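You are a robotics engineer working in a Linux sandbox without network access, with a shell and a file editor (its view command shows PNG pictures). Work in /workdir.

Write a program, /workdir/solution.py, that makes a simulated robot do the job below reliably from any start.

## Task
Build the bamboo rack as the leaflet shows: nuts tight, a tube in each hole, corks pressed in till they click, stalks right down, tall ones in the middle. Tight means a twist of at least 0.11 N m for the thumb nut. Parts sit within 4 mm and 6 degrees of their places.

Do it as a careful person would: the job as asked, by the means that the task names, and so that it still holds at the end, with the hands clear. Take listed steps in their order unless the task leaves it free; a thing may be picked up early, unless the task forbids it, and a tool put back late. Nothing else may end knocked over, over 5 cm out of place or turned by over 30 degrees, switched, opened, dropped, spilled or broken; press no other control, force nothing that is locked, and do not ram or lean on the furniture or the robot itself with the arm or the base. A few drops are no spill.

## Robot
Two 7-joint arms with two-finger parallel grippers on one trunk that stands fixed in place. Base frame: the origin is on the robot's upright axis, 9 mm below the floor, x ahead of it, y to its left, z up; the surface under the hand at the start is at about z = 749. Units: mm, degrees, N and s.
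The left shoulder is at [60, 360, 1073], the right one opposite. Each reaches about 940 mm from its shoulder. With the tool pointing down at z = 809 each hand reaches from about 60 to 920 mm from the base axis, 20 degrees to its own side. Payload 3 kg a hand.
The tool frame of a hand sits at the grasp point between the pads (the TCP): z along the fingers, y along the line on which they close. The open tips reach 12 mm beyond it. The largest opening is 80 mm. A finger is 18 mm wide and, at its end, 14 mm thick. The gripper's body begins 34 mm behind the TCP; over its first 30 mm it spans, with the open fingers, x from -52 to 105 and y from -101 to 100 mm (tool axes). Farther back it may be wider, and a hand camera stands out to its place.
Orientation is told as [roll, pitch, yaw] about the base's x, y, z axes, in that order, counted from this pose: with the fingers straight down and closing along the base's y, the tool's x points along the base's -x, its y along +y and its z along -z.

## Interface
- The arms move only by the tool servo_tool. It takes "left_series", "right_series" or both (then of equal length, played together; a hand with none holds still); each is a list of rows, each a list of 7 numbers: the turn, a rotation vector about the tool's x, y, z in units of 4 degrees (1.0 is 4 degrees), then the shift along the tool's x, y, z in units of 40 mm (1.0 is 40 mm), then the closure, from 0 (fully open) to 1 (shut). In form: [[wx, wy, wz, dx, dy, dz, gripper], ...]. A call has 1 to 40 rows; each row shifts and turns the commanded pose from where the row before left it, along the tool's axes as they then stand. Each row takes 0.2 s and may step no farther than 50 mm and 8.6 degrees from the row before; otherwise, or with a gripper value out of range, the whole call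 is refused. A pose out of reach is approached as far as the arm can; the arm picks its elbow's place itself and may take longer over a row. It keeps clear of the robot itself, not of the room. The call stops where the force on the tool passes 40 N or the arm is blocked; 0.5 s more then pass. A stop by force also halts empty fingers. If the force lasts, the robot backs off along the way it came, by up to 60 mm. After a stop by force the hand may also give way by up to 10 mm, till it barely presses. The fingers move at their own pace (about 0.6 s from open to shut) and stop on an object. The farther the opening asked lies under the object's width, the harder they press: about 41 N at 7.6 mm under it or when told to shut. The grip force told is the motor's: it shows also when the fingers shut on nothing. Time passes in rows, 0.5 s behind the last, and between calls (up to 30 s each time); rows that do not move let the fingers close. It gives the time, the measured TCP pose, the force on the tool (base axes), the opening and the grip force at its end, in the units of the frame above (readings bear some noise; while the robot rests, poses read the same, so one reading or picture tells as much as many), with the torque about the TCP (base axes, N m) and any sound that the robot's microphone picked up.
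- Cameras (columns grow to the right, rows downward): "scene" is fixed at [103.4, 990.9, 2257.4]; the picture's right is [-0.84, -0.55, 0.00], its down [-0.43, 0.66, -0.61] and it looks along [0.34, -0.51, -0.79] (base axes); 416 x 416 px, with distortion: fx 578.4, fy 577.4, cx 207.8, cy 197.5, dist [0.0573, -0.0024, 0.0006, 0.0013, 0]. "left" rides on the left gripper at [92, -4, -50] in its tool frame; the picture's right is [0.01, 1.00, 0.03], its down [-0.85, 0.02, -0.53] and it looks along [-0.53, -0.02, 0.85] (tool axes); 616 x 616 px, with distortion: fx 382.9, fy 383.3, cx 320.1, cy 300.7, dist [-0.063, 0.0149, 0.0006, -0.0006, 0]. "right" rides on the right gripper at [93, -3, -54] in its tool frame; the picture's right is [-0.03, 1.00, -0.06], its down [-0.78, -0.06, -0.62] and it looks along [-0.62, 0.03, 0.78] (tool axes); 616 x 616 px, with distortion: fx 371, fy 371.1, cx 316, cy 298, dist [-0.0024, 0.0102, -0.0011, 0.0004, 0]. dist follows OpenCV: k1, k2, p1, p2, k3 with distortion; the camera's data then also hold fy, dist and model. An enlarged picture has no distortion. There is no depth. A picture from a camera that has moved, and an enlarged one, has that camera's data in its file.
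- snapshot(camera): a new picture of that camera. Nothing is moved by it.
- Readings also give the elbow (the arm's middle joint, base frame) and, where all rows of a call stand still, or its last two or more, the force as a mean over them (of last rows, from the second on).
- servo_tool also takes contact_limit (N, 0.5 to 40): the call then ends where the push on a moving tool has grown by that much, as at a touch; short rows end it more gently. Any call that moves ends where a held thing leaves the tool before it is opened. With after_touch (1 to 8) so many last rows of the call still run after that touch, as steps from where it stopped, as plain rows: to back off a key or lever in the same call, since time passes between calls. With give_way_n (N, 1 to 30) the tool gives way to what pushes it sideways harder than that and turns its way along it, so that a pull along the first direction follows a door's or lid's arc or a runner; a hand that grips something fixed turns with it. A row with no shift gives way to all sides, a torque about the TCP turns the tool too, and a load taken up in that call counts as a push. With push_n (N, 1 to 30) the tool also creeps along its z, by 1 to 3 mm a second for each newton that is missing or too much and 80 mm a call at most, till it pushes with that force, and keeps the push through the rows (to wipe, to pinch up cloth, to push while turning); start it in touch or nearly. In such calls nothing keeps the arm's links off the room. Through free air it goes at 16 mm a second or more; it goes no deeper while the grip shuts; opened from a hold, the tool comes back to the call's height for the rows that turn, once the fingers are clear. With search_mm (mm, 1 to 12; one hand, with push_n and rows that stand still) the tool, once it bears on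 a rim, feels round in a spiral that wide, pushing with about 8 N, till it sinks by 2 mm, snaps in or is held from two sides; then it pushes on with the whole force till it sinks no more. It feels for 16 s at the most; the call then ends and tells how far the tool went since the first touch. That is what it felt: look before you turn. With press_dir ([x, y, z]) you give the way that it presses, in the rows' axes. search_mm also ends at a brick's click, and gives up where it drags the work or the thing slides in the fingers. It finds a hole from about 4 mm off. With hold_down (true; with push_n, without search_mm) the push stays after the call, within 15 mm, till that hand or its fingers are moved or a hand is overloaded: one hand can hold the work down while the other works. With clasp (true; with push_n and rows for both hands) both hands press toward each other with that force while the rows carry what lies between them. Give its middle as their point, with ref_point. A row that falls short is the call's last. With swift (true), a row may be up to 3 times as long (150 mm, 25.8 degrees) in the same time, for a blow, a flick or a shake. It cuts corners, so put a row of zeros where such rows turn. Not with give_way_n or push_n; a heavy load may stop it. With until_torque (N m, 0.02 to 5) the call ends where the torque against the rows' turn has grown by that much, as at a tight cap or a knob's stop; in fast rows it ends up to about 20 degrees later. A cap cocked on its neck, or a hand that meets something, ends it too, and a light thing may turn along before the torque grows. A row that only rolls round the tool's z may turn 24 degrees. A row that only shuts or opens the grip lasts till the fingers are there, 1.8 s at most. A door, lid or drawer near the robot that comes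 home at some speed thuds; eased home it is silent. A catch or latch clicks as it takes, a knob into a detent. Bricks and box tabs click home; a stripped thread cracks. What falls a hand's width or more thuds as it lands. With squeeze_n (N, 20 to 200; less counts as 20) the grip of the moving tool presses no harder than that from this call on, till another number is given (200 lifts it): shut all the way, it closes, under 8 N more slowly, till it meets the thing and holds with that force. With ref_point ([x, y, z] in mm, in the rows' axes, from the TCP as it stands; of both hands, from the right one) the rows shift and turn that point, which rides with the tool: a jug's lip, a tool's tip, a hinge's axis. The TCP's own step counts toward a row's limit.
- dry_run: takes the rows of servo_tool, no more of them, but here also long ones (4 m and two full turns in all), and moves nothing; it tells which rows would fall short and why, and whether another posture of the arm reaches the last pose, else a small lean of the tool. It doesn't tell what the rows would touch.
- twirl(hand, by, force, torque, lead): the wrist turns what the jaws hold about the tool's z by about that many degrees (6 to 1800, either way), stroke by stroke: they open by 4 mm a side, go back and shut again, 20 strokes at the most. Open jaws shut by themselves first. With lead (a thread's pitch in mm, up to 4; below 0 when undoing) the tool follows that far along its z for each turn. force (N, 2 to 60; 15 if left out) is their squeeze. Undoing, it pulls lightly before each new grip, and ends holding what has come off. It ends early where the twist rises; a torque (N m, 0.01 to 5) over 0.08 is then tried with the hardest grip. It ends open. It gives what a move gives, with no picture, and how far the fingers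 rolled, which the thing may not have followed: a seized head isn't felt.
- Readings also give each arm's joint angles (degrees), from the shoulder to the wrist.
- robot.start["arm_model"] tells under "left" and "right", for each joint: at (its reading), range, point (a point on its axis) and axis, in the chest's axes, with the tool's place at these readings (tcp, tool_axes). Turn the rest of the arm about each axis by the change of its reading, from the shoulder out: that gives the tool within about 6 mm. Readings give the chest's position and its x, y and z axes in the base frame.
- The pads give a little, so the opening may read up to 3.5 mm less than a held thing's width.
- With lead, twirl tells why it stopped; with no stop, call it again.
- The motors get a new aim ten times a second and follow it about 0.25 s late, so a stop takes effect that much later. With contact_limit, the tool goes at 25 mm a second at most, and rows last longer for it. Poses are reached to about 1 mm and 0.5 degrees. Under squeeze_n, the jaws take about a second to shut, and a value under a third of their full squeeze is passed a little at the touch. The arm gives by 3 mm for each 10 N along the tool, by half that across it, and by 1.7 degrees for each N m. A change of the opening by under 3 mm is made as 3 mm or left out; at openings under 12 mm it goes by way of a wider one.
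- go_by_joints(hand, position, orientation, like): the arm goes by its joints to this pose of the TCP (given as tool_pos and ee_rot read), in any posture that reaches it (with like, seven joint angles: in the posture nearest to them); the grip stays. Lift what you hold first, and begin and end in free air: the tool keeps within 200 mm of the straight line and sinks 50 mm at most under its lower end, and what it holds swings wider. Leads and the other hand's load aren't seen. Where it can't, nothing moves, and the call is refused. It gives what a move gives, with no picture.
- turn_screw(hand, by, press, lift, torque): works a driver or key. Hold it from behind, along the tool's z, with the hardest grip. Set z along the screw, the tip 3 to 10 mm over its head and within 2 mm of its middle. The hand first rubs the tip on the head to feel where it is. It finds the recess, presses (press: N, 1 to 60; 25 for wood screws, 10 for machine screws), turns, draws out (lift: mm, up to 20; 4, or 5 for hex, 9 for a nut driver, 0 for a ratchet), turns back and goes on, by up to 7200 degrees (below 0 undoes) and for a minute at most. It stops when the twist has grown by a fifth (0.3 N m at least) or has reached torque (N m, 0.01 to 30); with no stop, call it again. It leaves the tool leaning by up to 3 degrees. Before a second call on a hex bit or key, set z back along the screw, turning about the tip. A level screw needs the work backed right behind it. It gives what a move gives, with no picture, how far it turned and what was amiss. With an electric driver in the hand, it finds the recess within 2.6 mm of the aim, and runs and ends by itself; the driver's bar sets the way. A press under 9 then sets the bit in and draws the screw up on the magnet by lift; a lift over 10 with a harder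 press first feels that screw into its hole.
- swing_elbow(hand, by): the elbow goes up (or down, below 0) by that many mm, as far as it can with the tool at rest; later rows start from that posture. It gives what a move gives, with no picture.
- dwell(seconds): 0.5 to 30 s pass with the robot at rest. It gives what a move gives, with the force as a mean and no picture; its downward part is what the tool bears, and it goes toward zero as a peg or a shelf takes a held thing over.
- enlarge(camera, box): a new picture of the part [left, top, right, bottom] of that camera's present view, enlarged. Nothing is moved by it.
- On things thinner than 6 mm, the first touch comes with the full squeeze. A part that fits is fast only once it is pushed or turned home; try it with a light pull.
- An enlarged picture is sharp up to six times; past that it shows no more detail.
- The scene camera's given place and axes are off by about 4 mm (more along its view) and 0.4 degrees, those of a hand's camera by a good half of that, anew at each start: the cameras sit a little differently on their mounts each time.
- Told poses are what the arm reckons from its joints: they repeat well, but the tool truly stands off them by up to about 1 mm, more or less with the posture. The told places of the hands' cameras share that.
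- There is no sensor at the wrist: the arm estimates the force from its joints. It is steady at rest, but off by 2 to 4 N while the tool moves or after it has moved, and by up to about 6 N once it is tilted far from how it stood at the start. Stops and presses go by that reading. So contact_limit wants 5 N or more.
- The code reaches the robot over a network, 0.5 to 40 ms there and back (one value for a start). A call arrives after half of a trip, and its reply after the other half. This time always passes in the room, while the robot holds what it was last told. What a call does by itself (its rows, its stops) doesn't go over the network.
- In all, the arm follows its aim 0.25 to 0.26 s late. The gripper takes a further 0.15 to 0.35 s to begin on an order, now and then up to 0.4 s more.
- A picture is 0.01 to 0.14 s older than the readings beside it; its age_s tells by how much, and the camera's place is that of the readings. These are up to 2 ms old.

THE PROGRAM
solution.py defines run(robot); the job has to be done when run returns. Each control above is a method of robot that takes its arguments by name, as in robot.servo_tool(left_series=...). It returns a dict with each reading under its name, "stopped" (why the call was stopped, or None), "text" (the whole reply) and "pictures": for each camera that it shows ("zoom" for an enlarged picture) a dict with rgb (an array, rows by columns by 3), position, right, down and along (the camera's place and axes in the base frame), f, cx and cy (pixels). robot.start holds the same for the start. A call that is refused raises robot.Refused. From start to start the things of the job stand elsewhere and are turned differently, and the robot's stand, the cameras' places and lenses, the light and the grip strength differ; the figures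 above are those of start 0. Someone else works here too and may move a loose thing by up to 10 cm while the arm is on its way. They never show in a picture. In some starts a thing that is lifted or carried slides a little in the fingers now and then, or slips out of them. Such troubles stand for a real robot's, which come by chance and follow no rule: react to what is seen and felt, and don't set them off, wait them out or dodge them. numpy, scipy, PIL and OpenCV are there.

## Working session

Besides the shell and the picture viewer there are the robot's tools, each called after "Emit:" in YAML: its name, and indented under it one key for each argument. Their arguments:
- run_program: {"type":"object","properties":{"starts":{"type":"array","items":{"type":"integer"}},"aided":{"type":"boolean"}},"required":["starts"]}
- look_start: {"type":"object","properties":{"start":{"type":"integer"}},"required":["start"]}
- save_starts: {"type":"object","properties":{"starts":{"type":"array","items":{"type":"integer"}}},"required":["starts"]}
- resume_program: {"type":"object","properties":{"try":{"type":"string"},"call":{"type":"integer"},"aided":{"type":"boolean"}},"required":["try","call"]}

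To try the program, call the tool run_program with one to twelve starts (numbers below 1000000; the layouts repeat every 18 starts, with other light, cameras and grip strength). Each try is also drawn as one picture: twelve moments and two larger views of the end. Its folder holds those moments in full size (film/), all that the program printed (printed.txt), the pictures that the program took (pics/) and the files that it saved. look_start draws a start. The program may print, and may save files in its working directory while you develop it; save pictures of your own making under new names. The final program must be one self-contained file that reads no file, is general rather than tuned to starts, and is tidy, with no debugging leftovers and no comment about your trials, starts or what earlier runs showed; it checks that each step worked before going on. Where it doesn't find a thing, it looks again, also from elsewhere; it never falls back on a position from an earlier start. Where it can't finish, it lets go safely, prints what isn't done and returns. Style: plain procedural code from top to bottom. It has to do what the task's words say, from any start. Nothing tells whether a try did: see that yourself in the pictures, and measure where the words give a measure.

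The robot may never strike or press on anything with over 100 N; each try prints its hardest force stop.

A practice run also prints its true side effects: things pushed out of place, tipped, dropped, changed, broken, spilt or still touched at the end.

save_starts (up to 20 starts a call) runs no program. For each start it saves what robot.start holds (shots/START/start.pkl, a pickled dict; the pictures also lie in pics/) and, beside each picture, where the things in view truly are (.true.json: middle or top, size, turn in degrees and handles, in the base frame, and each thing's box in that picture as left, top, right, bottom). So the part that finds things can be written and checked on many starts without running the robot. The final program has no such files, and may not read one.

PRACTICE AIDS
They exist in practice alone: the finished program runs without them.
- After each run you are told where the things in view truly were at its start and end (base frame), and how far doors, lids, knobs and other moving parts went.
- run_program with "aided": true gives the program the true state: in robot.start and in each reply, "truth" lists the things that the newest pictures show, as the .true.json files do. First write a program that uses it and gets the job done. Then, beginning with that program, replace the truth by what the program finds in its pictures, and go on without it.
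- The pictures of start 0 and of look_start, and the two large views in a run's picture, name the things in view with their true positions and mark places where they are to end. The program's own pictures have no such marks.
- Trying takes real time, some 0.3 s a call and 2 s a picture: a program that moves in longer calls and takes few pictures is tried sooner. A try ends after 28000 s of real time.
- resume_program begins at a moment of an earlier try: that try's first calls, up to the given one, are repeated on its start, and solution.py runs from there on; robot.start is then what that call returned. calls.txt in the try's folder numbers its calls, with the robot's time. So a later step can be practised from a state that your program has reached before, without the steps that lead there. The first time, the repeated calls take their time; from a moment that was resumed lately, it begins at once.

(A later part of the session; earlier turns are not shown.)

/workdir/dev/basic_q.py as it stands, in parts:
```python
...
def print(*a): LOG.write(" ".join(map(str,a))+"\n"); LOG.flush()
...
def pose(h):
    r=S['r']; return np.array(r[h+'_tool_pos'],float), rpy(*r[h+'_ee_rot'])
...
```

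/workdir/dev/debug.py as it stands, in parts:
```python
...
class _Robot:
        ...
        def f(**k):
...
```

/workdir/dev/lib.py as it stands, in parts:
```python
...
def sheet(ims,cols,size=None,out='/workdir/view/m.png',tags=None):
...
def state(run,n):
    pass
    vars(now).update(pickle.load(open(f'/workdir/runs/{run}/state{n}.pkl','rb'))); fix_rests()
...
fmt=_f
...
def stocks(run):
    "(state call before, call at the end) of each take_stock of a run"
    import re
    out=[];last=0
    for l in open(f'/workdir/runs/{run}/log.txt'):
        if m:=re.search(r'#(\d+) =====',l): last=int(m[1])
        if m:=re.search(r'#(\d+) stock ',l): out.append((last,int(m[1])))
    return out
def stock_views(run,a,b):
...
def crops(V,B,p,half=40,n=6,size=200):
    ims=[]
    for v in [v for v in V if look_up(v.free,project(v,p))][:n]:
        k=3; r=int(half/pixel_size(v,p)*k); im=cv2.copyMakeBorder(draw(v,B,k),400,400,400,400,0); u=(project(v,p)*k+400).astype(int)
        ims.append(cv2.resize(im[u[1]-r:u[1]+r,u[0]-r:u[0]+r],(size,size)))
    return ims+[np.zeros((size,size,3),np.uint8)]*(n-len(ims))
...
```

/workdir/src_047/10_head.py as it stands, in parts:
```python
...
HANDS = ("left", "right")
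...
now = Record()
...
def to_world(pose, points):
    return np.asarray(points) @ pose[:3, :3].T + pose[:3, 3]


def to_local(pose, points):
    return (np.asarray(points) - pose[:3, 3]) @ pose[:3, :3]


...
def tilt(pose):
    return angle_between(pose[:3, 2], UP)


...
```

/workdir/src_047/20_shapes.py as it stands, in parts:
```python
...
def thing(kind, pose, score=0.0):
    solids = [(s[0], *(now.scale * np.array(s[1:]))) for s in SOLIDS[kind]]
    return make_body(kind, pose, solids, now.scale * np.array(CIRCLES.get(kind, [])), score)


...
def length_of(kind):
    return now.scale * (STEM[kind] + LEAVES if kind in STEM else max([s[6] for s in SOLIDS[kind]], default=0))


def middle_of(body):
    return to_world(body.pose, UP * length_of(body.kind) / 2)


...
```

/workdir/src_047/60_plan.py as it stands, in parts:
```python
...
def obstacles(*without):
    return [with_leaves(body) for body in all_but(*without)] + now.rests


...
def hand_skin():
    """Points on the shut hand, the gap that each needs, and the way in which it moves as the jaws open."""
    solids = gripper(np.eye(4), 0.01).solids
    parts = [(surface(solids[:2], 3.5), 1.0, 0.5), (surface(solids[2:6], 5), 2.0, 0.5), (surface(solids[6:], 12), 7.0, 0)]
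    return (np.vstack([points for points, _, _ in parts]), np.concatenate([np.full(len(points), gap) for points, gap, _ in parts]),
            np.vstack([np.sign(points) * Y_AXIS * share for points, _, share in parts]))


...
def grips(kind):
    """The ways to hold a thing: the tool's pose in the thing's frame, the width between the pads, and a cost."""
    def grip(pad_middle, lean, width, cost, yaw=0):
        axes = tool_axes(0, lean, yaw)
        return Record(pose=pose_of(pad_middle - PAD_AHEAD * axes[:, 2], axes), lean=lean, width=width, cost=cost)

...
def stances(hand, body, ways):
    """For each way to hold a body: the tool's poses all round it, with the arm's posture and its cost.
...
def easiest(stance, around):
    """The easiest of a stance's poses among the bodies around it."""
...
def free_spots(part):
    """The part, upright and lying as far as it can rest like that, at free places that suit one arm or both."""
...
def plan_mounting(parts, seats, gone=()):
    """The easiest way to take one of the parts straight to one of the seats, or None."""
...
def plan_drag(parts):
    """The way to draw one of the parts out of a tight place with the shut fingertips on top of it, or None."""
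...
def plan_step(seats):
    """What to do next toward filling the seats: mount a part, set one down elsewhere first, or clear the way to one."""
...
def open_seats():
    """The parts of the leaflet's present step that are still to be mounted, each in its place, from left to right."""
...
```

```bash
cd /workdir/dev; cat > t25.py <<'EOF'
exec(open('lib.py').read())
ims=[]
for s,kind,p in ((109,'nut',[652,-28,754]),(110,'nut',None),(111,'sleeve',[553,93,754]),(112,'sleeve',[724,322,757]),(113,'nut',[745,190,819]),(116,'cork',[732,132,748])):
    run=f'047_start{s}'; a,b=stocks(run)[-1]; V=stock_views(run,a,b)[:12]
    if os.path.exists(f'/workdir/runs/{run}/state{b}.pkl'): state(run,b)
    P=[q for q in now.parts if q.kind==kind]
    p=np.array(p,float) if p else middle_of(P[0]) if P else now.vain[-1]
    print(run,a,b,fmt([[middle_of(f).round(),round(tilt(f.pose)),f.score] for f in P]),'table',round(now.table),'edge',to_local(now.table_edge,p).round(),'base',to_local(now.base.pose,p).round(), 'vain',fmt([v.round() for v in now.vain[:4]]))
    ims+=crops(V,P,p,70,7,200)
sheet(ims,7)
EOF
python3 t25.py; for s in 109 110 111 112 113 116; do echo == $s; grep -E "closer|drag|SABOT|plan " /workdir/runs/047_start$s/log.txt | tail -n 4 | cut -c1-260; done
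```

```text
047_start109 141 181 [[[616 -137 763] 0 0.71] [[653 -28 754] 0 0.94]] table 749 edge [128. -47.   5.] base [-57.  54.   5.] vain []
047_start110 754 834 [] table 742 edge [ 118. -122.   29.] base [-114.   49.   29.] vain [[510 -299 749] [516 -335 749] [509 -377 749] [502 -417 749]]
047_start111 585 627 [] table 748 edge [32. 65.  6.] base [-65. -63.   7.] vain [[566 112 754] [564 102 754] [563 92 754] [551 118 755]]
047_start112 432 474 [] table 732 edge [207. 225.  25.] base [ 183. -190.   25.] vain [[863 -223 742]]
047_start113 580 620 [] table 737 edge [211. -19.  82.] base [45.  9. 81.] vain [[700 237 769] [722 195 769]]
047_start116 839 879 [] table 735 edge [213. -42.  13.] base [-15. -59.  13.] vain [[732 132 749] [970 775 747] [732 132 749]]
== 109
1235   769 #370 plan cork right lean 0 [0 0 21.5] pick <[580 -60.1 770.3] z[0 0 -1] x-150> 43.5 6.82 put <[580 -60.1 770.3] z[0 0 -1] x-150> 43.5 7.49 False
1277   797 #382 plan cork right lean 0 [0 0 21.5] pick <[580 -60.1 770.3] z[0 0 -1] x-150> 43.5 6.82 put <[580 -60.1 770.3] z[0 0 -1] x-150> 43.5 7.49 False
1348   825 #394 plan cork right lean 0 [0 0 21.5] pick <[580 -60.1 770.3] z[0 0 -1] x-150> 43.5 6.82 put <[580 -60.1 770.3] z[0 0 -1] x-150> 43.5 7.49 False
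1390   855 #406 plan cork right lean 0 [0 0 21.5] pick <[580 -60.1 770.3] z[0 0 -1] x-150> 43.5 6.82 put <[580 -60.1 770.3] z[0 0 -1] x-150> 43.5 7.49 False
== 110
2110  1625 #820 closer nut <[590.8 48.2 773.4] z[0.97 0.23 0.04] x6> 0.39 []
2110  1625 #820 pic 53 closer
2127  1646 #834 closer nut <[554.5 -527 754.7] z[0 0 -1] x180> 0.68 [[<[555 -527.3 754.9] z[0 0 -1] x180> 0.91]]
2127  1646 #834 pic 54 closer
== 111
2003  1261 #566 pic 33 closer
2020  1283 #580 closer sleeve <[553.5 88.6 753.2] z[-0.09 1 -0.01] x-87> 0.86 [[<[551.4 89.2 753.4] z[-0.03 1 0.03] x90> 0.76]]
2020  1283 #580 pic 34 closer
2094  1283 #580 drag left <[544.1 113.3 774] z[-0.17 0.03 -0.98] x170> [-7.81 -44.3 0]
== 112
 379   150 #77 plan sleeve left lean -30 [-1.6 0 41] pick <[735 346.2 780.4] z[0.49 0.09 -0.87] x-170> 27.1 8.46 put <[713.6 -26.2 793.5] z[0.43 -0.25 -0.87] x149> 27.1 8.53 True
 399   169 #87 SABOTAGE sleeve 1 12 <[737.8 347.8 811.7] z[0 0 1] x9>
 545   289 #146 closer sleeve <[862.7 -246.2 744] z[0.03 1 -0.09] x-95> 0.41 []
 545   289 #146 pic 8 closer
== 113
 754   528 #270 closer nut <[701.9 242.7 770.7] z[-0.32 -0.92 -0.24] x75> 0.37 []
 754   528 #270 pic 21 closer
1797  1212 #580 closer nut <[724.2 200.9 770.3] z[-0.37 -0.92 -0.16] x74> 0.37 []
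1797  1212 #580 pic 36 closer
== 116
1879  1189 #621 closer cork <[970.4 766.7 742.1] z[-0.05 0.84 0.54] x99> 0.39 []
1879  1189 #621 pic 56 closer
2025  1300 #675 closer cork <[741 135.4 748.5] z[-0.94 -0.35 -0.03] x20> 0.59 [[<[740.9 135.3 748.9] z[-0.94 -0.35 0] x18> 0.69]]
2025  1300 #675 pic 59 closer
```

View /workdir/view/m.png

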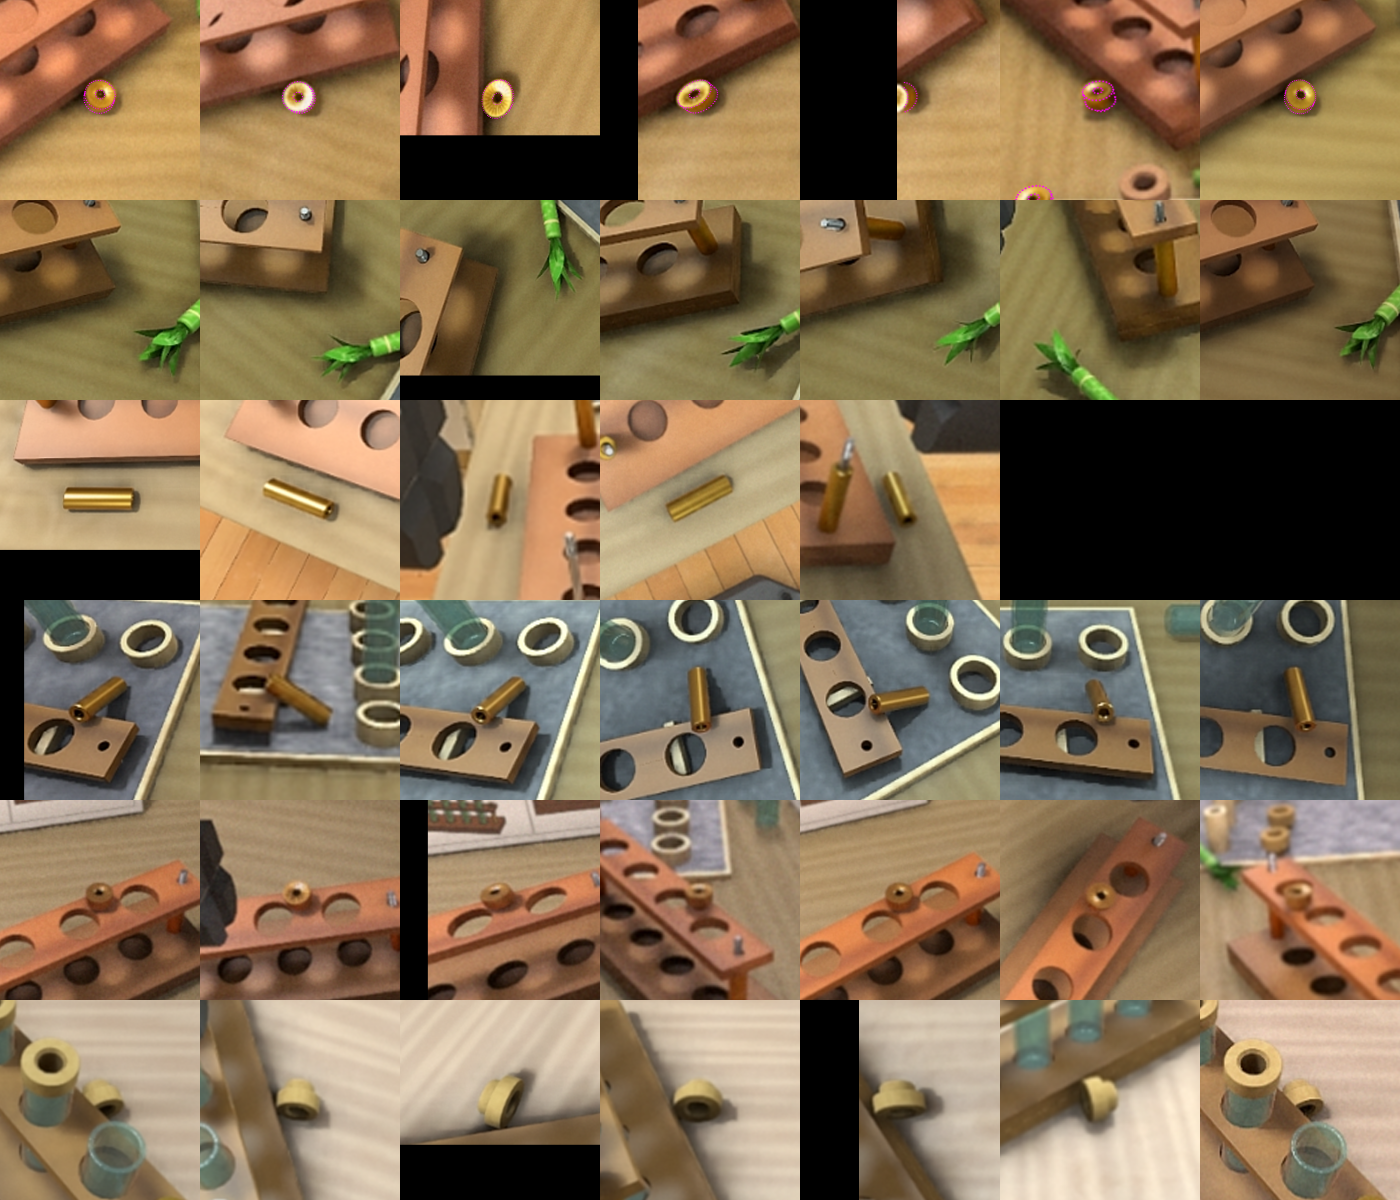

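```bash
cd /workdir/dev; for s in 110 111 116; do echo == $s; grep -E "closer .*\[\[|drag|SABOT" /workdir/runs/047_start$s/log.txt | cut -c1-200 | tail -n 9; done; cat > t26.py <<'EOF'
exec(open('lib.py').read())
def explain(run,n,kind):
    state(run,n); seats=open_seats(); P=[p for p in now.parts if p.kind==kind]; part=P[-1]
    print(run,n,fmt(part.pose))
    for hand in HANDS:
        S=stances(hand,part,grips(kind)); R=[(s.way.lean,round(easiest(s,obstacles(part)).cost,1)) for s in S]
        print(' ',hand,'stances',len(S),'ok',[r for r in R if r[1]<np.inf])
    t=time.time(); p=plan_step(seats); print('  plan',p and (p.pick.body.kind,p.hand,p.grip.lean,fmt(p.put.body.pose)),'%ds'%(time.time()-t))
    print('  spots',len(free_spots(part)))
    d=plan_drag([part]); print('  drag',d and fmt([d.hand,d.pose,d.pull,d.cost]))
if __name__=='__main__':
    for a in sys.argv[1:]:
        run,k,kind=a.split(':'); k=int(k); explain(run,k if k>60 else stocks(run)[k][1],kind)
EOF
python3 -c "
exec(open('lib.py').read())
for s in (109,110,111,116): print(s,stocks(f'047_start{s}'))"
```

```text
== 110
1430   971 #488 closer nut <[494.2 -451.3 754.1] z[0 0 -1] x180> 0.67 [[<[494.8 -451 755.3] z[0 0 -1] x180> 0.88]]
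1440   971 #488 drag right <[493.3 -450.8 769.8] z[-0.49 0.09 -0.87] x170> [22.5 -39 0]
1570  1087 #546 closer nut <[516 -486.5 754.4] z[0 0 -1] x180> 0.74 [[<[516.5 -486.2 755.5] z[0 0 -1] x180> 0.86]]
1592  1087 #546 drag right <[517.5 -486.6 770] z[-0.6 0.22 -0.77] x160> [-7.81 -44.3 0]
1692  1204 #600 closer nut <[509.8 -525.7 754.4] z[0 0 -1] x180> 0.66 [[<[510.3 -525.7 755.1] z[0 0 -1] x180> 0.88]]
1706  1204 #600 drag right <[508.7 -525.1 769.5] z[-0.47 0.17 -0.87] x160> [45 0 0]
1803  1310 #657 closer nut <[551.5 -525.6 754.5] z[0 0 -1] x180> 0.71 [[<[552 -526.1 754.8] z[0 0 -1] x180> 0.9]]
1811  1310 #657 drag right <[558.2 -528.3 767.9] z[0.16 -0.06 -0.98] x160> [42.3 -15.4 0]
2127  1646 #834 closer nut <[554.5 -527 754.7] z[0 0 -1] x180> 0.68 [[<[555 -527.3 754.9] z[0 0 -1] x180> 0.91]]
== 111
 830   449 #224 drag left <[559.6 111.8 774.1] z[-0.17 0 -0.98] x0> [-22.5 -39 0]
1025   611 #285 closer sleeve <[567.2 79.3 753.8] z[-0.12 0.99 -0.02] x-81> 0.79 [[<[566.7 79.5 754.3] z[-0.12 0.99 0] x-81> 0.82]]
1134   611 #285 drag left <[557.5 102.4 774.1] z[-0.17 0 -0.98] x180> [-22.5 -39 0]
1325   760 #342 closer sleeve <[565.5 69.2 753] z[-0.12 0.99 -0.02] x-81> 0.87 [[<[565.2 69.2 754.1] z[-0.11 0.99 -0.01] x-81> 0.83]]
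1406   760 #342 drag left <[556 92.1 773.8] z[-0.17 0 -0.98] x180> [-22.5 39 0]
1524   893 #401 closer sleeve <[553.3 94.5 753.8] z[-0.07 1 -0.02] x-87> 0.83 [[<[552.9 95.2 754.6] z[-0.07 1 0] x-82> 0.86]]
1651   893 #401 drag right <[547.7 118.2 775.5] z[0.77 0 -0.64] x0> [-7.81 -44.3 0]
2020  1283 #580 closer sleeve <[553.5 88.6 753.2] z[-0.09 1 -0.01] x-87> 0.86 [[<[551.4 89.2 753.4] z[-0.03 1 0.03] x90> 0.76]]
2094  1283 #580 drag left <[544.1 113.3 774] z[-0.17 0.03 -0.98] x170> [-7.81 -44.3 0]
== 116
 490   247 #136 SABOTAGE nut 6 14 <[686.5 9.55 834.1] z[0 0 1] x-3>
1006   651 #359 SABOTAGE cork 8 14 <[761.2 25.7 867.5] z[0.02 -0.03 1] x-38>
1205   762 #414 closer cork <[741 135.4 748.6] z[-0.94 -0.35 -0.03] x20> 0.59 [[<[741.2 135.5 748.7] z[-0.93 -0.36 -0.01] x20> 0.6]]
2025  1300 #675 closer cork <[741 135.4 748.5] z[-0.94 -0.35 -0.03] x20> 0.59 [[<[740.9 135.3 748.9] z[-0.94 -0.35 0] x18> 0.69]]
109 [(141, 181)]
110 [(69, 109), (198, 247), (271, 322), (327, 380), (385, 434), (439, 488), (493, 546), (551, 600), (605, 657), (662, 754), (754, 834)]
111 [(67, 119), (170, 224), (229, 285), (290, 342), (347, 401), (410, 468), (468, 517), (517, 580), (585, 627)]
116 [(139, 181), (362, 414), (485, 525), (525, 569), (569, 621), (621, 675), (675, 715), (715, 755), (755, 797), (797, 839), (839, 879)]
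```

```bash
cd /workdir/dev; (timeout 500 python3 t26.py 047_start110:247:nut 047_start110:546:nut 047_start109:181:nut > _a.txt 2>&1 & timeout 500 python3 t26.py 047_start111:224:sleeve 047_start116:414:cork 047_start116:675:cork > _b.txt 2>&1; wait); cat _a.txt _b.txt; grep -E "plan " /workdir/runs/047_start116/log.txt | tail -n 4 | cut -c1-250;  grep -E "plan |SABO" /workdir/runs/047_start111/log.txt | cut -c1-250; sed -n '/^def gripper/,/^def /p' src/20_shapes.py
```

```text
047_start110 247 <[510.2 -298.8 755.3] z[0 0 -1] x180>
  left stances 18 ok [(-135, np.float64(10.0)), (-135, np.float64(10.8)), (-135, np.float64(9.9))]
  right stances 18 ok [(-135, np.float64(7.0)), (-135, np.float64(6.4)), (-135, np.float64(6.4))]
  plan ('nut', 'right', np.int64(0), '<[626.5 122.8 827.2] z[0 0 1] x106>') 0s
  spots 36
  drag [right <[511.1 -299.1 769.9] z[-0.6 0.22 -0.77] x160> [7.81 -44.3 0] -28.4]
047_start110 546 <[516.5 -486.2 755.5] z[0 0 -1] x180>
  left stances 0 ok []
  right stances 18 ok [(-135, np.float64(6.0)), (-135, np.float64(13.2)), (-135, np.float64(8.3))]
  plan None 5s
  spots 36
  drag [right <[512.6 -484.8 769.5] z[-0.32 0.12 -0.94] x160> [7.81 -44.3 0] -42.5]
047_start109 181 <[652.8 -28.2 747.9] z[0 0 1] x0>
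  left stances 29 ok []
  right stances 29 ok []
  plan ('nut', 'left', np.int64(0), '<[604.1 146.1 834.2] z[0 0 1] x122>') 1s
  spots 23
  drag None
047_start111 224 <[568.7 89 754.2] z[-0.11 0.99 0] x-81>
  left stances 82 ok []
  right stances 82 ok []
  plan None 53s
  spots 39
  drag [left <[559.6 111.8 774.1] z[-0.17 0 -0.98] x0> [-22.5 -39 0] -15.4]
047_start116 414 <[741.2 135.5 748.7] z[-0.93 -0.36 -0.01] x20>
  left stances 35 ok []
  right stances 23 ok []
  plan ('cork', 'right', np.int64(30), '<[721.4 202.5 836.7] z[0 0 1] x42>') 1s
  spots 15
  drag None
Traceback (most recent call last):
  File "/workdir/dev/t26.py", line 13, in <module>
    run,k,kind=a.split(':'); k=int(k); explain(run,k if k>60 else stocks(run)[k][1],kind)
                                       ~~~~~~~^^^^^^^^^^^^^^^^^^^^^^^^^^^^^^^^^^^^^^^^^^^
  File "/workdir/dev/t26.py", line 3, in explain
    state(run,n); seats=open_seats(); P=[p for p in now.parts if p.kind==kind]; part=P[-1]
                                                                                     ~^^^^
IndexError: list index out of range
 860   552 #300 plan cork left lean 0 [0 0 21.5] pick <[704.7 -26.8 756.3] z[0 0 -1] x149> 42.9 8.25 put <[758.4 236.9 858] z[0 0 -1] x170> 42.9 7.53 True
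 984   626 #347 plan cork left lean -15 [-0.83 0 23.4] pick <[731 -122.2 766.3] z[0.09 -0.24 -0.97] x110> 42.9 10.8 put <[721.4 203 860.1] z[0.26 0 -0.97] x-180> 42.9 7.44 True
1213   762 #414 plan cork right lean 30 [1.6 0 24.3] pick <[779.7 -309 759.5] z[-0.25 0.43 -0.87] x120> 42.9 9.08 put <[719.9 202 861] z[0.47 0.17 -0.87] x20> 42.9 11.4 True
1321   839 #454 plan cork right lean -15 [-0.83 0 23.4] pick <[715.9 -204 766.5] z[0.13 -0.22 -0.97] x120> 42.9 9.9 put <[684.6 168.2 859.8] z[0.2 0.17 -0.97] x-140> 42.9 8.56 True
 332   114 #56 plan sleeve left lean -15 [-0.83 0 40.8] pick <[863.5 222.9 788.7] z[0.22 0.13 -0.97] x-150> 27 9.65 put <[608.5 143.1 808.7] z[0.24 -0.09 -0.97] x160> 27 7.06 True
 349   131 #64 SABOTAGE sleeve 7 9 <[672.7 143 841] z[0.01 0.01 1] x-10>
 469   226 #119 plan sleeve left lean 15 [0.83 0 40.8] pick <[815.8 332.5 795.8] z[0.09 0.24 -0.97] x70> 27 13.3 put <[611 143.2 808.3] z[-0.26 0 -0.97] x-180> 27 8.58 True
 553   280 #143 plan sleeve left lean 90 [7 0 37.7] pick <[641.5 209 761] z[0 0 -1] x96> 27 7.51 put <[547.3 218.2 761.1] z[0 0 -1] x149> 27 16 False
 594   328 #155 plan sleeve left lean 75 [8.87 0 38.5] pick <[546.6 218.6 762.9] z[0.22 -0.13 -0.97] x149> 27 6.95 put <[625.2 -72.9 805.8] z[0.97 0 -0.26] x0> 27 9.4 True
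 619   352 #167 SABOTAGE sleeve 7 26 <[553.4 95.5 831.2] z[-0.37 0.91 0.21] x-101>
def gripper(pose, opening):
    """A hand as solids: pads, finger shanks, body, side box, camera, bracket and wrist."""
    fingers = [(False, 0, side * (opening / 2 + y), half_x, half_y, low, high)
               for y, half_x, half_y, low, high in ((6.7, 8.8, 6.7, -5.6, 12.0), (11, 9.5, 8, -14, -5.6),
                                                    (16.5, 10.5, 8.5, -34, -14)) for side in (-1, 1)]
    body = [(False, 0, 0, 21, 103, -130, -34), (False, -40, 0, 13, 17, -86, -43), (False, 93, 0, 24, 22, -90, -42),
            (False, 52, 0, 30, 17, -104, -68), (True, 0, 0, 46, 46, -305, -95), (False, 0, 62, 30, 30, -162, -120)]
    return make_body("hand", pose, fingers + body)


def surface(solids, spacing):
```

```bash
cd /workdir/dev; cat > t27.py <<'EOF'
exec(open('lib.py').read())
state('047_start110',546); seats=open_seats(); part=[p for p in now.parts if p.kind=='nut'][-1]
ways=grips('nut'); spots=free_spots(part)
print([(int(w.lean),fmt(w.pose[:3,3])) for w in ways])
picks=[s for s in stances('right',part,ways) if easiest(s,obstacles(part)).cost<99]
for sp in spots[:12]:
    R=[(int(s.way.lean),round(float(easiest(s,obstacles(part)).cost),1)) for s in stances('right',sp,[p.way for p in picks])]
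    m=plan_mounting([sp],seats,[part])
    print(fmt(sp.pose),R,m and round(m.cost))
EOF
python3 t27.py | cut -c1-700
```

```text
[(-90, '[-3.2 0 11.3]'), (-90, '[-5.1 0 11.3]'), (-90, '[-7 0 11.3]'), (-75, '[-3.09 0 14.1]'), (-75, '[-5.98 0 14.1]'), (-75, '[-8.87 0 14.1]'), (-60, '[-2.77 0 16.1]'), (-60, '[-6.28 0 16.1]'), (-60, '[-9.79 0 16.1]'), (-45, '[-2.26 0 17.2]'), (-45, '[-5.99 0 17.2]'), (-45, '[-9.71 0 17.2]'), (-30, '[-1.6 0 17.3]'), (-15, '[-0.83 0 16.4]'), (0, '[0 0 14.5]'), (15, '[0.83 0 16.4]'), (30, '[1.6 0 17.3]'), (45, '[2.26 0 17.2]'), (45, '[5.99 0 17.2]'), (45, '[9.71 0 17.2]'), (60, '[2.77 0 16.1]'), (60, '[6.28 0 16.1]'), (60, '[9.79 0 16.1]'), (75, '[3.09 0 14.1]'), (75, '[5.98 0 14.1]'), (75, '[8.87 0 14.1]'), (90, '[3.2 0 11.3]'), (90, '[5.1 0 11.3]'), (90, '[7 0 11.3]'), (-110, '[-3.01 0 -1.
<[580 -61.6 742.1] z[0 0 1] x0> [] 25
<[660 298.4 742.1] z[0 0 1] x0> [] 23
<[580 -81.6 742.1] z[0 0 1] x0> [] 18
<[573.7 -61.6 752.6] z[1 0 0] x0> [(-135, inf), (-135, inf), (-135, inf)] None
<[653.7 298.4 752.6] z[1 0 0] x0> [(-135, inf), (-135, inf), (-135, inf)] 41
<[573.7 -81.6 752.6] z[1 0 0] x0> [(-135, inf), (-135, inf), (-135, inf)] None
<[574.5 -64.8 752.6] z[0.87 0.5 0] x56> [(-135, inf), (-135, inf), (-135, inf)] None
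<[654.5 295.2 752.6] z[0.87 0.5 0] x56> [(-135, inf), (-135, inf), (-135, inf)] 36
<[574.5 -84.8 752.6] z[0.87 0.5 0] x56> [(-135, inf), (-135, inf), (-135, inf)] None
<[656.8 292.9 752.6] z[0.5 0.87 0] x71> [(-135, inf), (-135, inf), (-135, inf)] 35
<[576.8 -87.1 752.6] z[0.5 0.87 0] x71> [(-135, inf), (-135, inf), (-135, inf)] None
<[580 -67.9 752.6] z[0 1 0] x90> [(-135, inf), (-135, inf), (-135, inf)] None
```

```bash
cd /workdir/dev; cat > t27.py <<'EOF'
exec(open('lib.py').read())
state('047_start110',546); seats=open_seats(); part=[p for p in now.parts if p.kind=='nut'][-1]
spots=free_spots(part); P,G,O=hand_skin()
for kind in ('nut','cork'):
  print(kind); r=thing(kind,np.eye(4)).solids[0][3]; L=length_of(kind)
  for w in grips(kind):
    if abs(w.lean)>=45:
        Q=to_world(w.pose,P+30*O)
        print(int(w.lean),fmt(w.pose[:3,3]),'upright %.1f inverted %.1f lying %.1f'%((Q[:,2]-G+.8).min(),(L-Q[:,2]-G+.8).min(),(np.sign(w.lean)*Q[:,0]+r-G+.8).min()),end=' | ')
sp=spots[3]
for hand in HANDS:
  print(hand,[(int(s.way.lean),round(float(easiest(s,obstacles(part)).cost))) for s in stances(hand,sp,grips('nut')) if easiest(s,obstacles(part)).cost<99])
  for seat in seats: print(hand,seat.step,[(int(s.way.lean),round(float(easiest(s,obstacles(part)).cost))) for s in stances(hand,seat,grips('nut')) if easiest(s,obstacles(part)).cost<99])
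print([(round(tilt(s.pose)),fmt(s.pose[:2,3].round()),round(float(s.cost),1)) for s in spots[::3]])
EOF
python3 t27.py
```

```text
nut
-90 [-3.2 0 11.3] upright -111.9 inverted -57.9 lying 1.4 | -90 [-5.1 0 11.3] upright -111.9 inverted -57.9 lying 3.3 | -90 [-7 0 11.3] upright -111.9 inverted -57.9 lying 5.2 | -75 [-3.09 0 14.1] upright -94.2 inverted -131.1 lying -0.6 | -75 [-5.98 0 14.1] upright -94.2 inverted -131.1 lying 2.3 | -75 [-8.87 0 14.1] upright -94.2 inverted -131.1 lying 5.2 | -60 [-2.77 0 16.1] upright -70.4 inverted -202.0 lying -1.8 | -60 [-6.28 0 16.1] upright -70.4 inverted -202.0 lying 1.7 | -60 [-9.79 0 16.1] upright -70.4 inverted -202.0 lying 5.2 | -45 [-2.26 0 17.2] upright -42.0 inverted -259.0 lying -2.2 | -45 [-5.99 0 17.2] upright -42.0 inverted -259.0 lying 1.5 | -45 [-9.71 0 17.2] upright -42.0 inverted -259.0 lying 5.2 | 45 [2.26 0 17.2] upright 2.3 inverted -259.0 lying -46.6 | 45 [5.99 0 17.2] upright 2.3 inverted -259.0 lying -42.8 | 45 [9.71 0 17.2] upright 2.3 inverted -259.0 lying -39.1 | 60 [2.77 0 16.1] upright -14.5 inverted -202.0 lying -15.1 | 60 [6.28 0 16.1] upright -14.5 inverted -202.0 lying -11.6 | 60 [9.79 0 16.1] upright -14.5 inverted -202.0 lying -8.1 | 75 [3.09 0 14.1] upright -32.2 inverted -144.0 lying -0.6 | 75 [5.98 0 14.1] upright -32.2 inverted -144.0 lying 2.3 | 75 [8.87 0 14.1] upright -32.2 inverted -144.0 lying 5.2 | 90 [3.2 0 11.3] upright -47.9 inverted -121.9 lying 1.4 | 90 [5.1 0 11.3] upright -47.9 inverted -121.9 lying 3.3 | 90 [7 0 11.3] upright -47.9 inverted -121.9 lying 5.2 | -110 [-3.01 0 -1.25] upright -155.0 inverted -27.4 lying -1.1 | -110 [-6.15 0 -1.25] upright -155.0 inverted -27.4 lying 2.1 | -110 [-9.29 0 -1.25] upright -155.0 inverted -27.4 lying 5.2 | 110 [3.01 0 -1.25] upright -155.0 inverted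 -87.9 lying -1.1 | 110 [6.15 0 -1.25] upright -155.0 inverted -87.9 lying 2.1 | 110 [9.29 0 -1.25] upright -155.0 inverted -87.9 lying 5.2 | -135 [-2.26 0 -3.58] upright -258.0 inverted 1.3 lying -46.6 | -135 [-5.99 0 -3.58] upright -258.0 inverted 1.3 lying -42.8 | -135 [-9.71 0 -3.58] upright -258.0 inverted 1.3 lying -39.1 | 135 [2.26 0 -3.58] upright -258.0 inverted -43.0 lying -2.2 | 135 [5.99 0 -3.58] upright -258.0 inverted -43.0 lying 1.5 | 135 [9.71 0 -3.58] upright -258.0 inverted -43.0 lying 5.2 | cork
-90 [-3.2 0 18.3] upright -104.9 inverted -57.5 lying 5.8 | -90 [-5.1 0 18.3] upright -104.9 inverted -57.5 lying 7.7 | -90 [-7 0 18.3] upright -104.9 inverted -57.5 lying 9.6 | -75 [-3.09 0 21.1] upright -87.2 inverted -130.7 lying 3.8 | -75 [-5.98 0 21.1] upright -87.2 inverted -130.7 lying 6.7 | -75 [-8.87 0 21.1] upright -87.2 inverted -130.7 lying 9.6 | -60 [-2.77 0 23.1] upright -63.4 inverted -201.6 lying 2.6 | -60 [-6.28 0 23.1] upright -63.4 inverted -201.6 lying 6.1 | -60 [-9.79 0 23.1] upright -63.4 inverted -201.6 lying 9.6 | -45 [-2.26 0 24.2] upright -35.0 inverted -258.6 lying 2.1 | -45 [-5.99 0 24.2] upright -35.0 inverted -258.6 lying 5.9 | -45 [-9.71 0 24.2] upright -35.0 inverted -258.6 lying 9.6 | 45 [2.26 0 24.2] upright 9.3 inverted -258.6 lying -42.2 | 45 [5.99 0 24.2] upright 9.3 inverted -258.6 lying -38.5 | 45 [9.71 0 24.2] upright 9.3 inverted -258.6 lying -34.7 | 60 [2.77 0 23.1] upright -7.5 inverted -201.6 lying -10.8 | 60 [6.28 0 23.1] upright -7.5 inverted -201.6 lying -7.3 | 60 [9.79 0 23.1] upright -7.5 inverted -201.6 lying -3.8 | 75 [3.09 0 21.1] upright -25.2 inverted -143.6 lying 3.8 | 75 [5.98 0 21.1] upright -25.2 inverted -143.6 lying 6.7 | 75 [8.87 0 21.1] upright -25.2 inverted -143.6 lying 9.6 | 90 [3.2 0 18.3] upright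 -40.9 inverted -121.5 lying 5.8 | 90 [5.1 0 18.3] upright -40.9 inverted -121.5 lying 7.7 | 90 [7 0 18.3] upright -40.9 inverted -121.5 lying 9.6 | -110 [-3.01 0 6.14] upright -147.6 inverted -27.4 lying 3.3 | -110 [-6.15 0 6.14] upright -147.6 inverted -27.4 lying 6.4 | -110 [-9.29 0 6.14] upright -147.6 inverted -27.4 lying 9.6 | 110 [3.01 0 6.14] upright -147.6 inverted -87.9 lying 3.3 | 110 [6.15 0 6.14] upright -147.6 inverted -87.9 lying 6.4 | 110 [9.29 0 6.14] upright -147.6 inverted -87.9 lying 9.6 | -135 [-2.26 0 3.81] upright -250.6 inverted 1.3 lying -42.2 | -135 [-5.99 0 3.81] upright -250.6 inverted 1.3 lying -38.5 | -135 [-9.71 0 3.81] upright -250.6 inverted 1.3 lying -34.7 | 135 [2.26 0 3.81] upright -250.6 inverted -43.0 lying 2.1 | 135 [5.99 0 3.81] upright -250.6 inverted -43.0 lying 5.9 | 135 [9.71 0 3.81] upright -250.6 inverted -43.0 lying 9.6 | left [(-90, 19), (-90, 17), (-90, 22), (-110, 22), (-110, 21), (110, 19), (110, 17), (135, 18), (135, 23)]
left ('nut', -112.5, 77.5) [(-60, 12), (-60, 10), (-60, 15), (-45, 15), (-45, 12), (-45, 14), (-30, 14), (-15, 10), (0, 14), (15, 9), (30, 15), (45, 14), (45, 11), (45, 12), (60, 10), (60, 9), (60, 13), (75, 17), (75, 13), (75, 14), (90, 18), (90, 17), (90, 14)]
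right [(-90, 15), (-90, 20), (-90, 19), (-110, 20), (-110, 20), (110, 24), (110, 22), (135, 17), (135, 19)]
right ('nut', -112.5, 77.5) [(-60, 14), (-60, 14), (-60, 11), (-45, 12), (-45, 12), (-45, 13), (-30, 12), (-15, 7), (0, 11), (15, 11), (30, 10), (45, 12), (45, 9), (45, 15), (60, 15), (60, 16), (60, 15), (75, 15), (75, 14), (75, 14), (90, 13), (90, 14), (90, 10)]
[(0, '[580 -62]', 1.5), (90, '[574 -62]', 7.4), (90, '[575 -65]', 7.4), (90, '[657 293]', 8.6), (90, '[660 292]', 8.6), (90, '[663 293]', 8.8), (90, '[665 295]', 8.6), (90, '[666 298]', 8.6), (90, '[665 302]', 8.7), (90, '[663 304]', 8.7), (90, '[660 305]', 8.6), (90, '[577 -76]', 7.1)]
```

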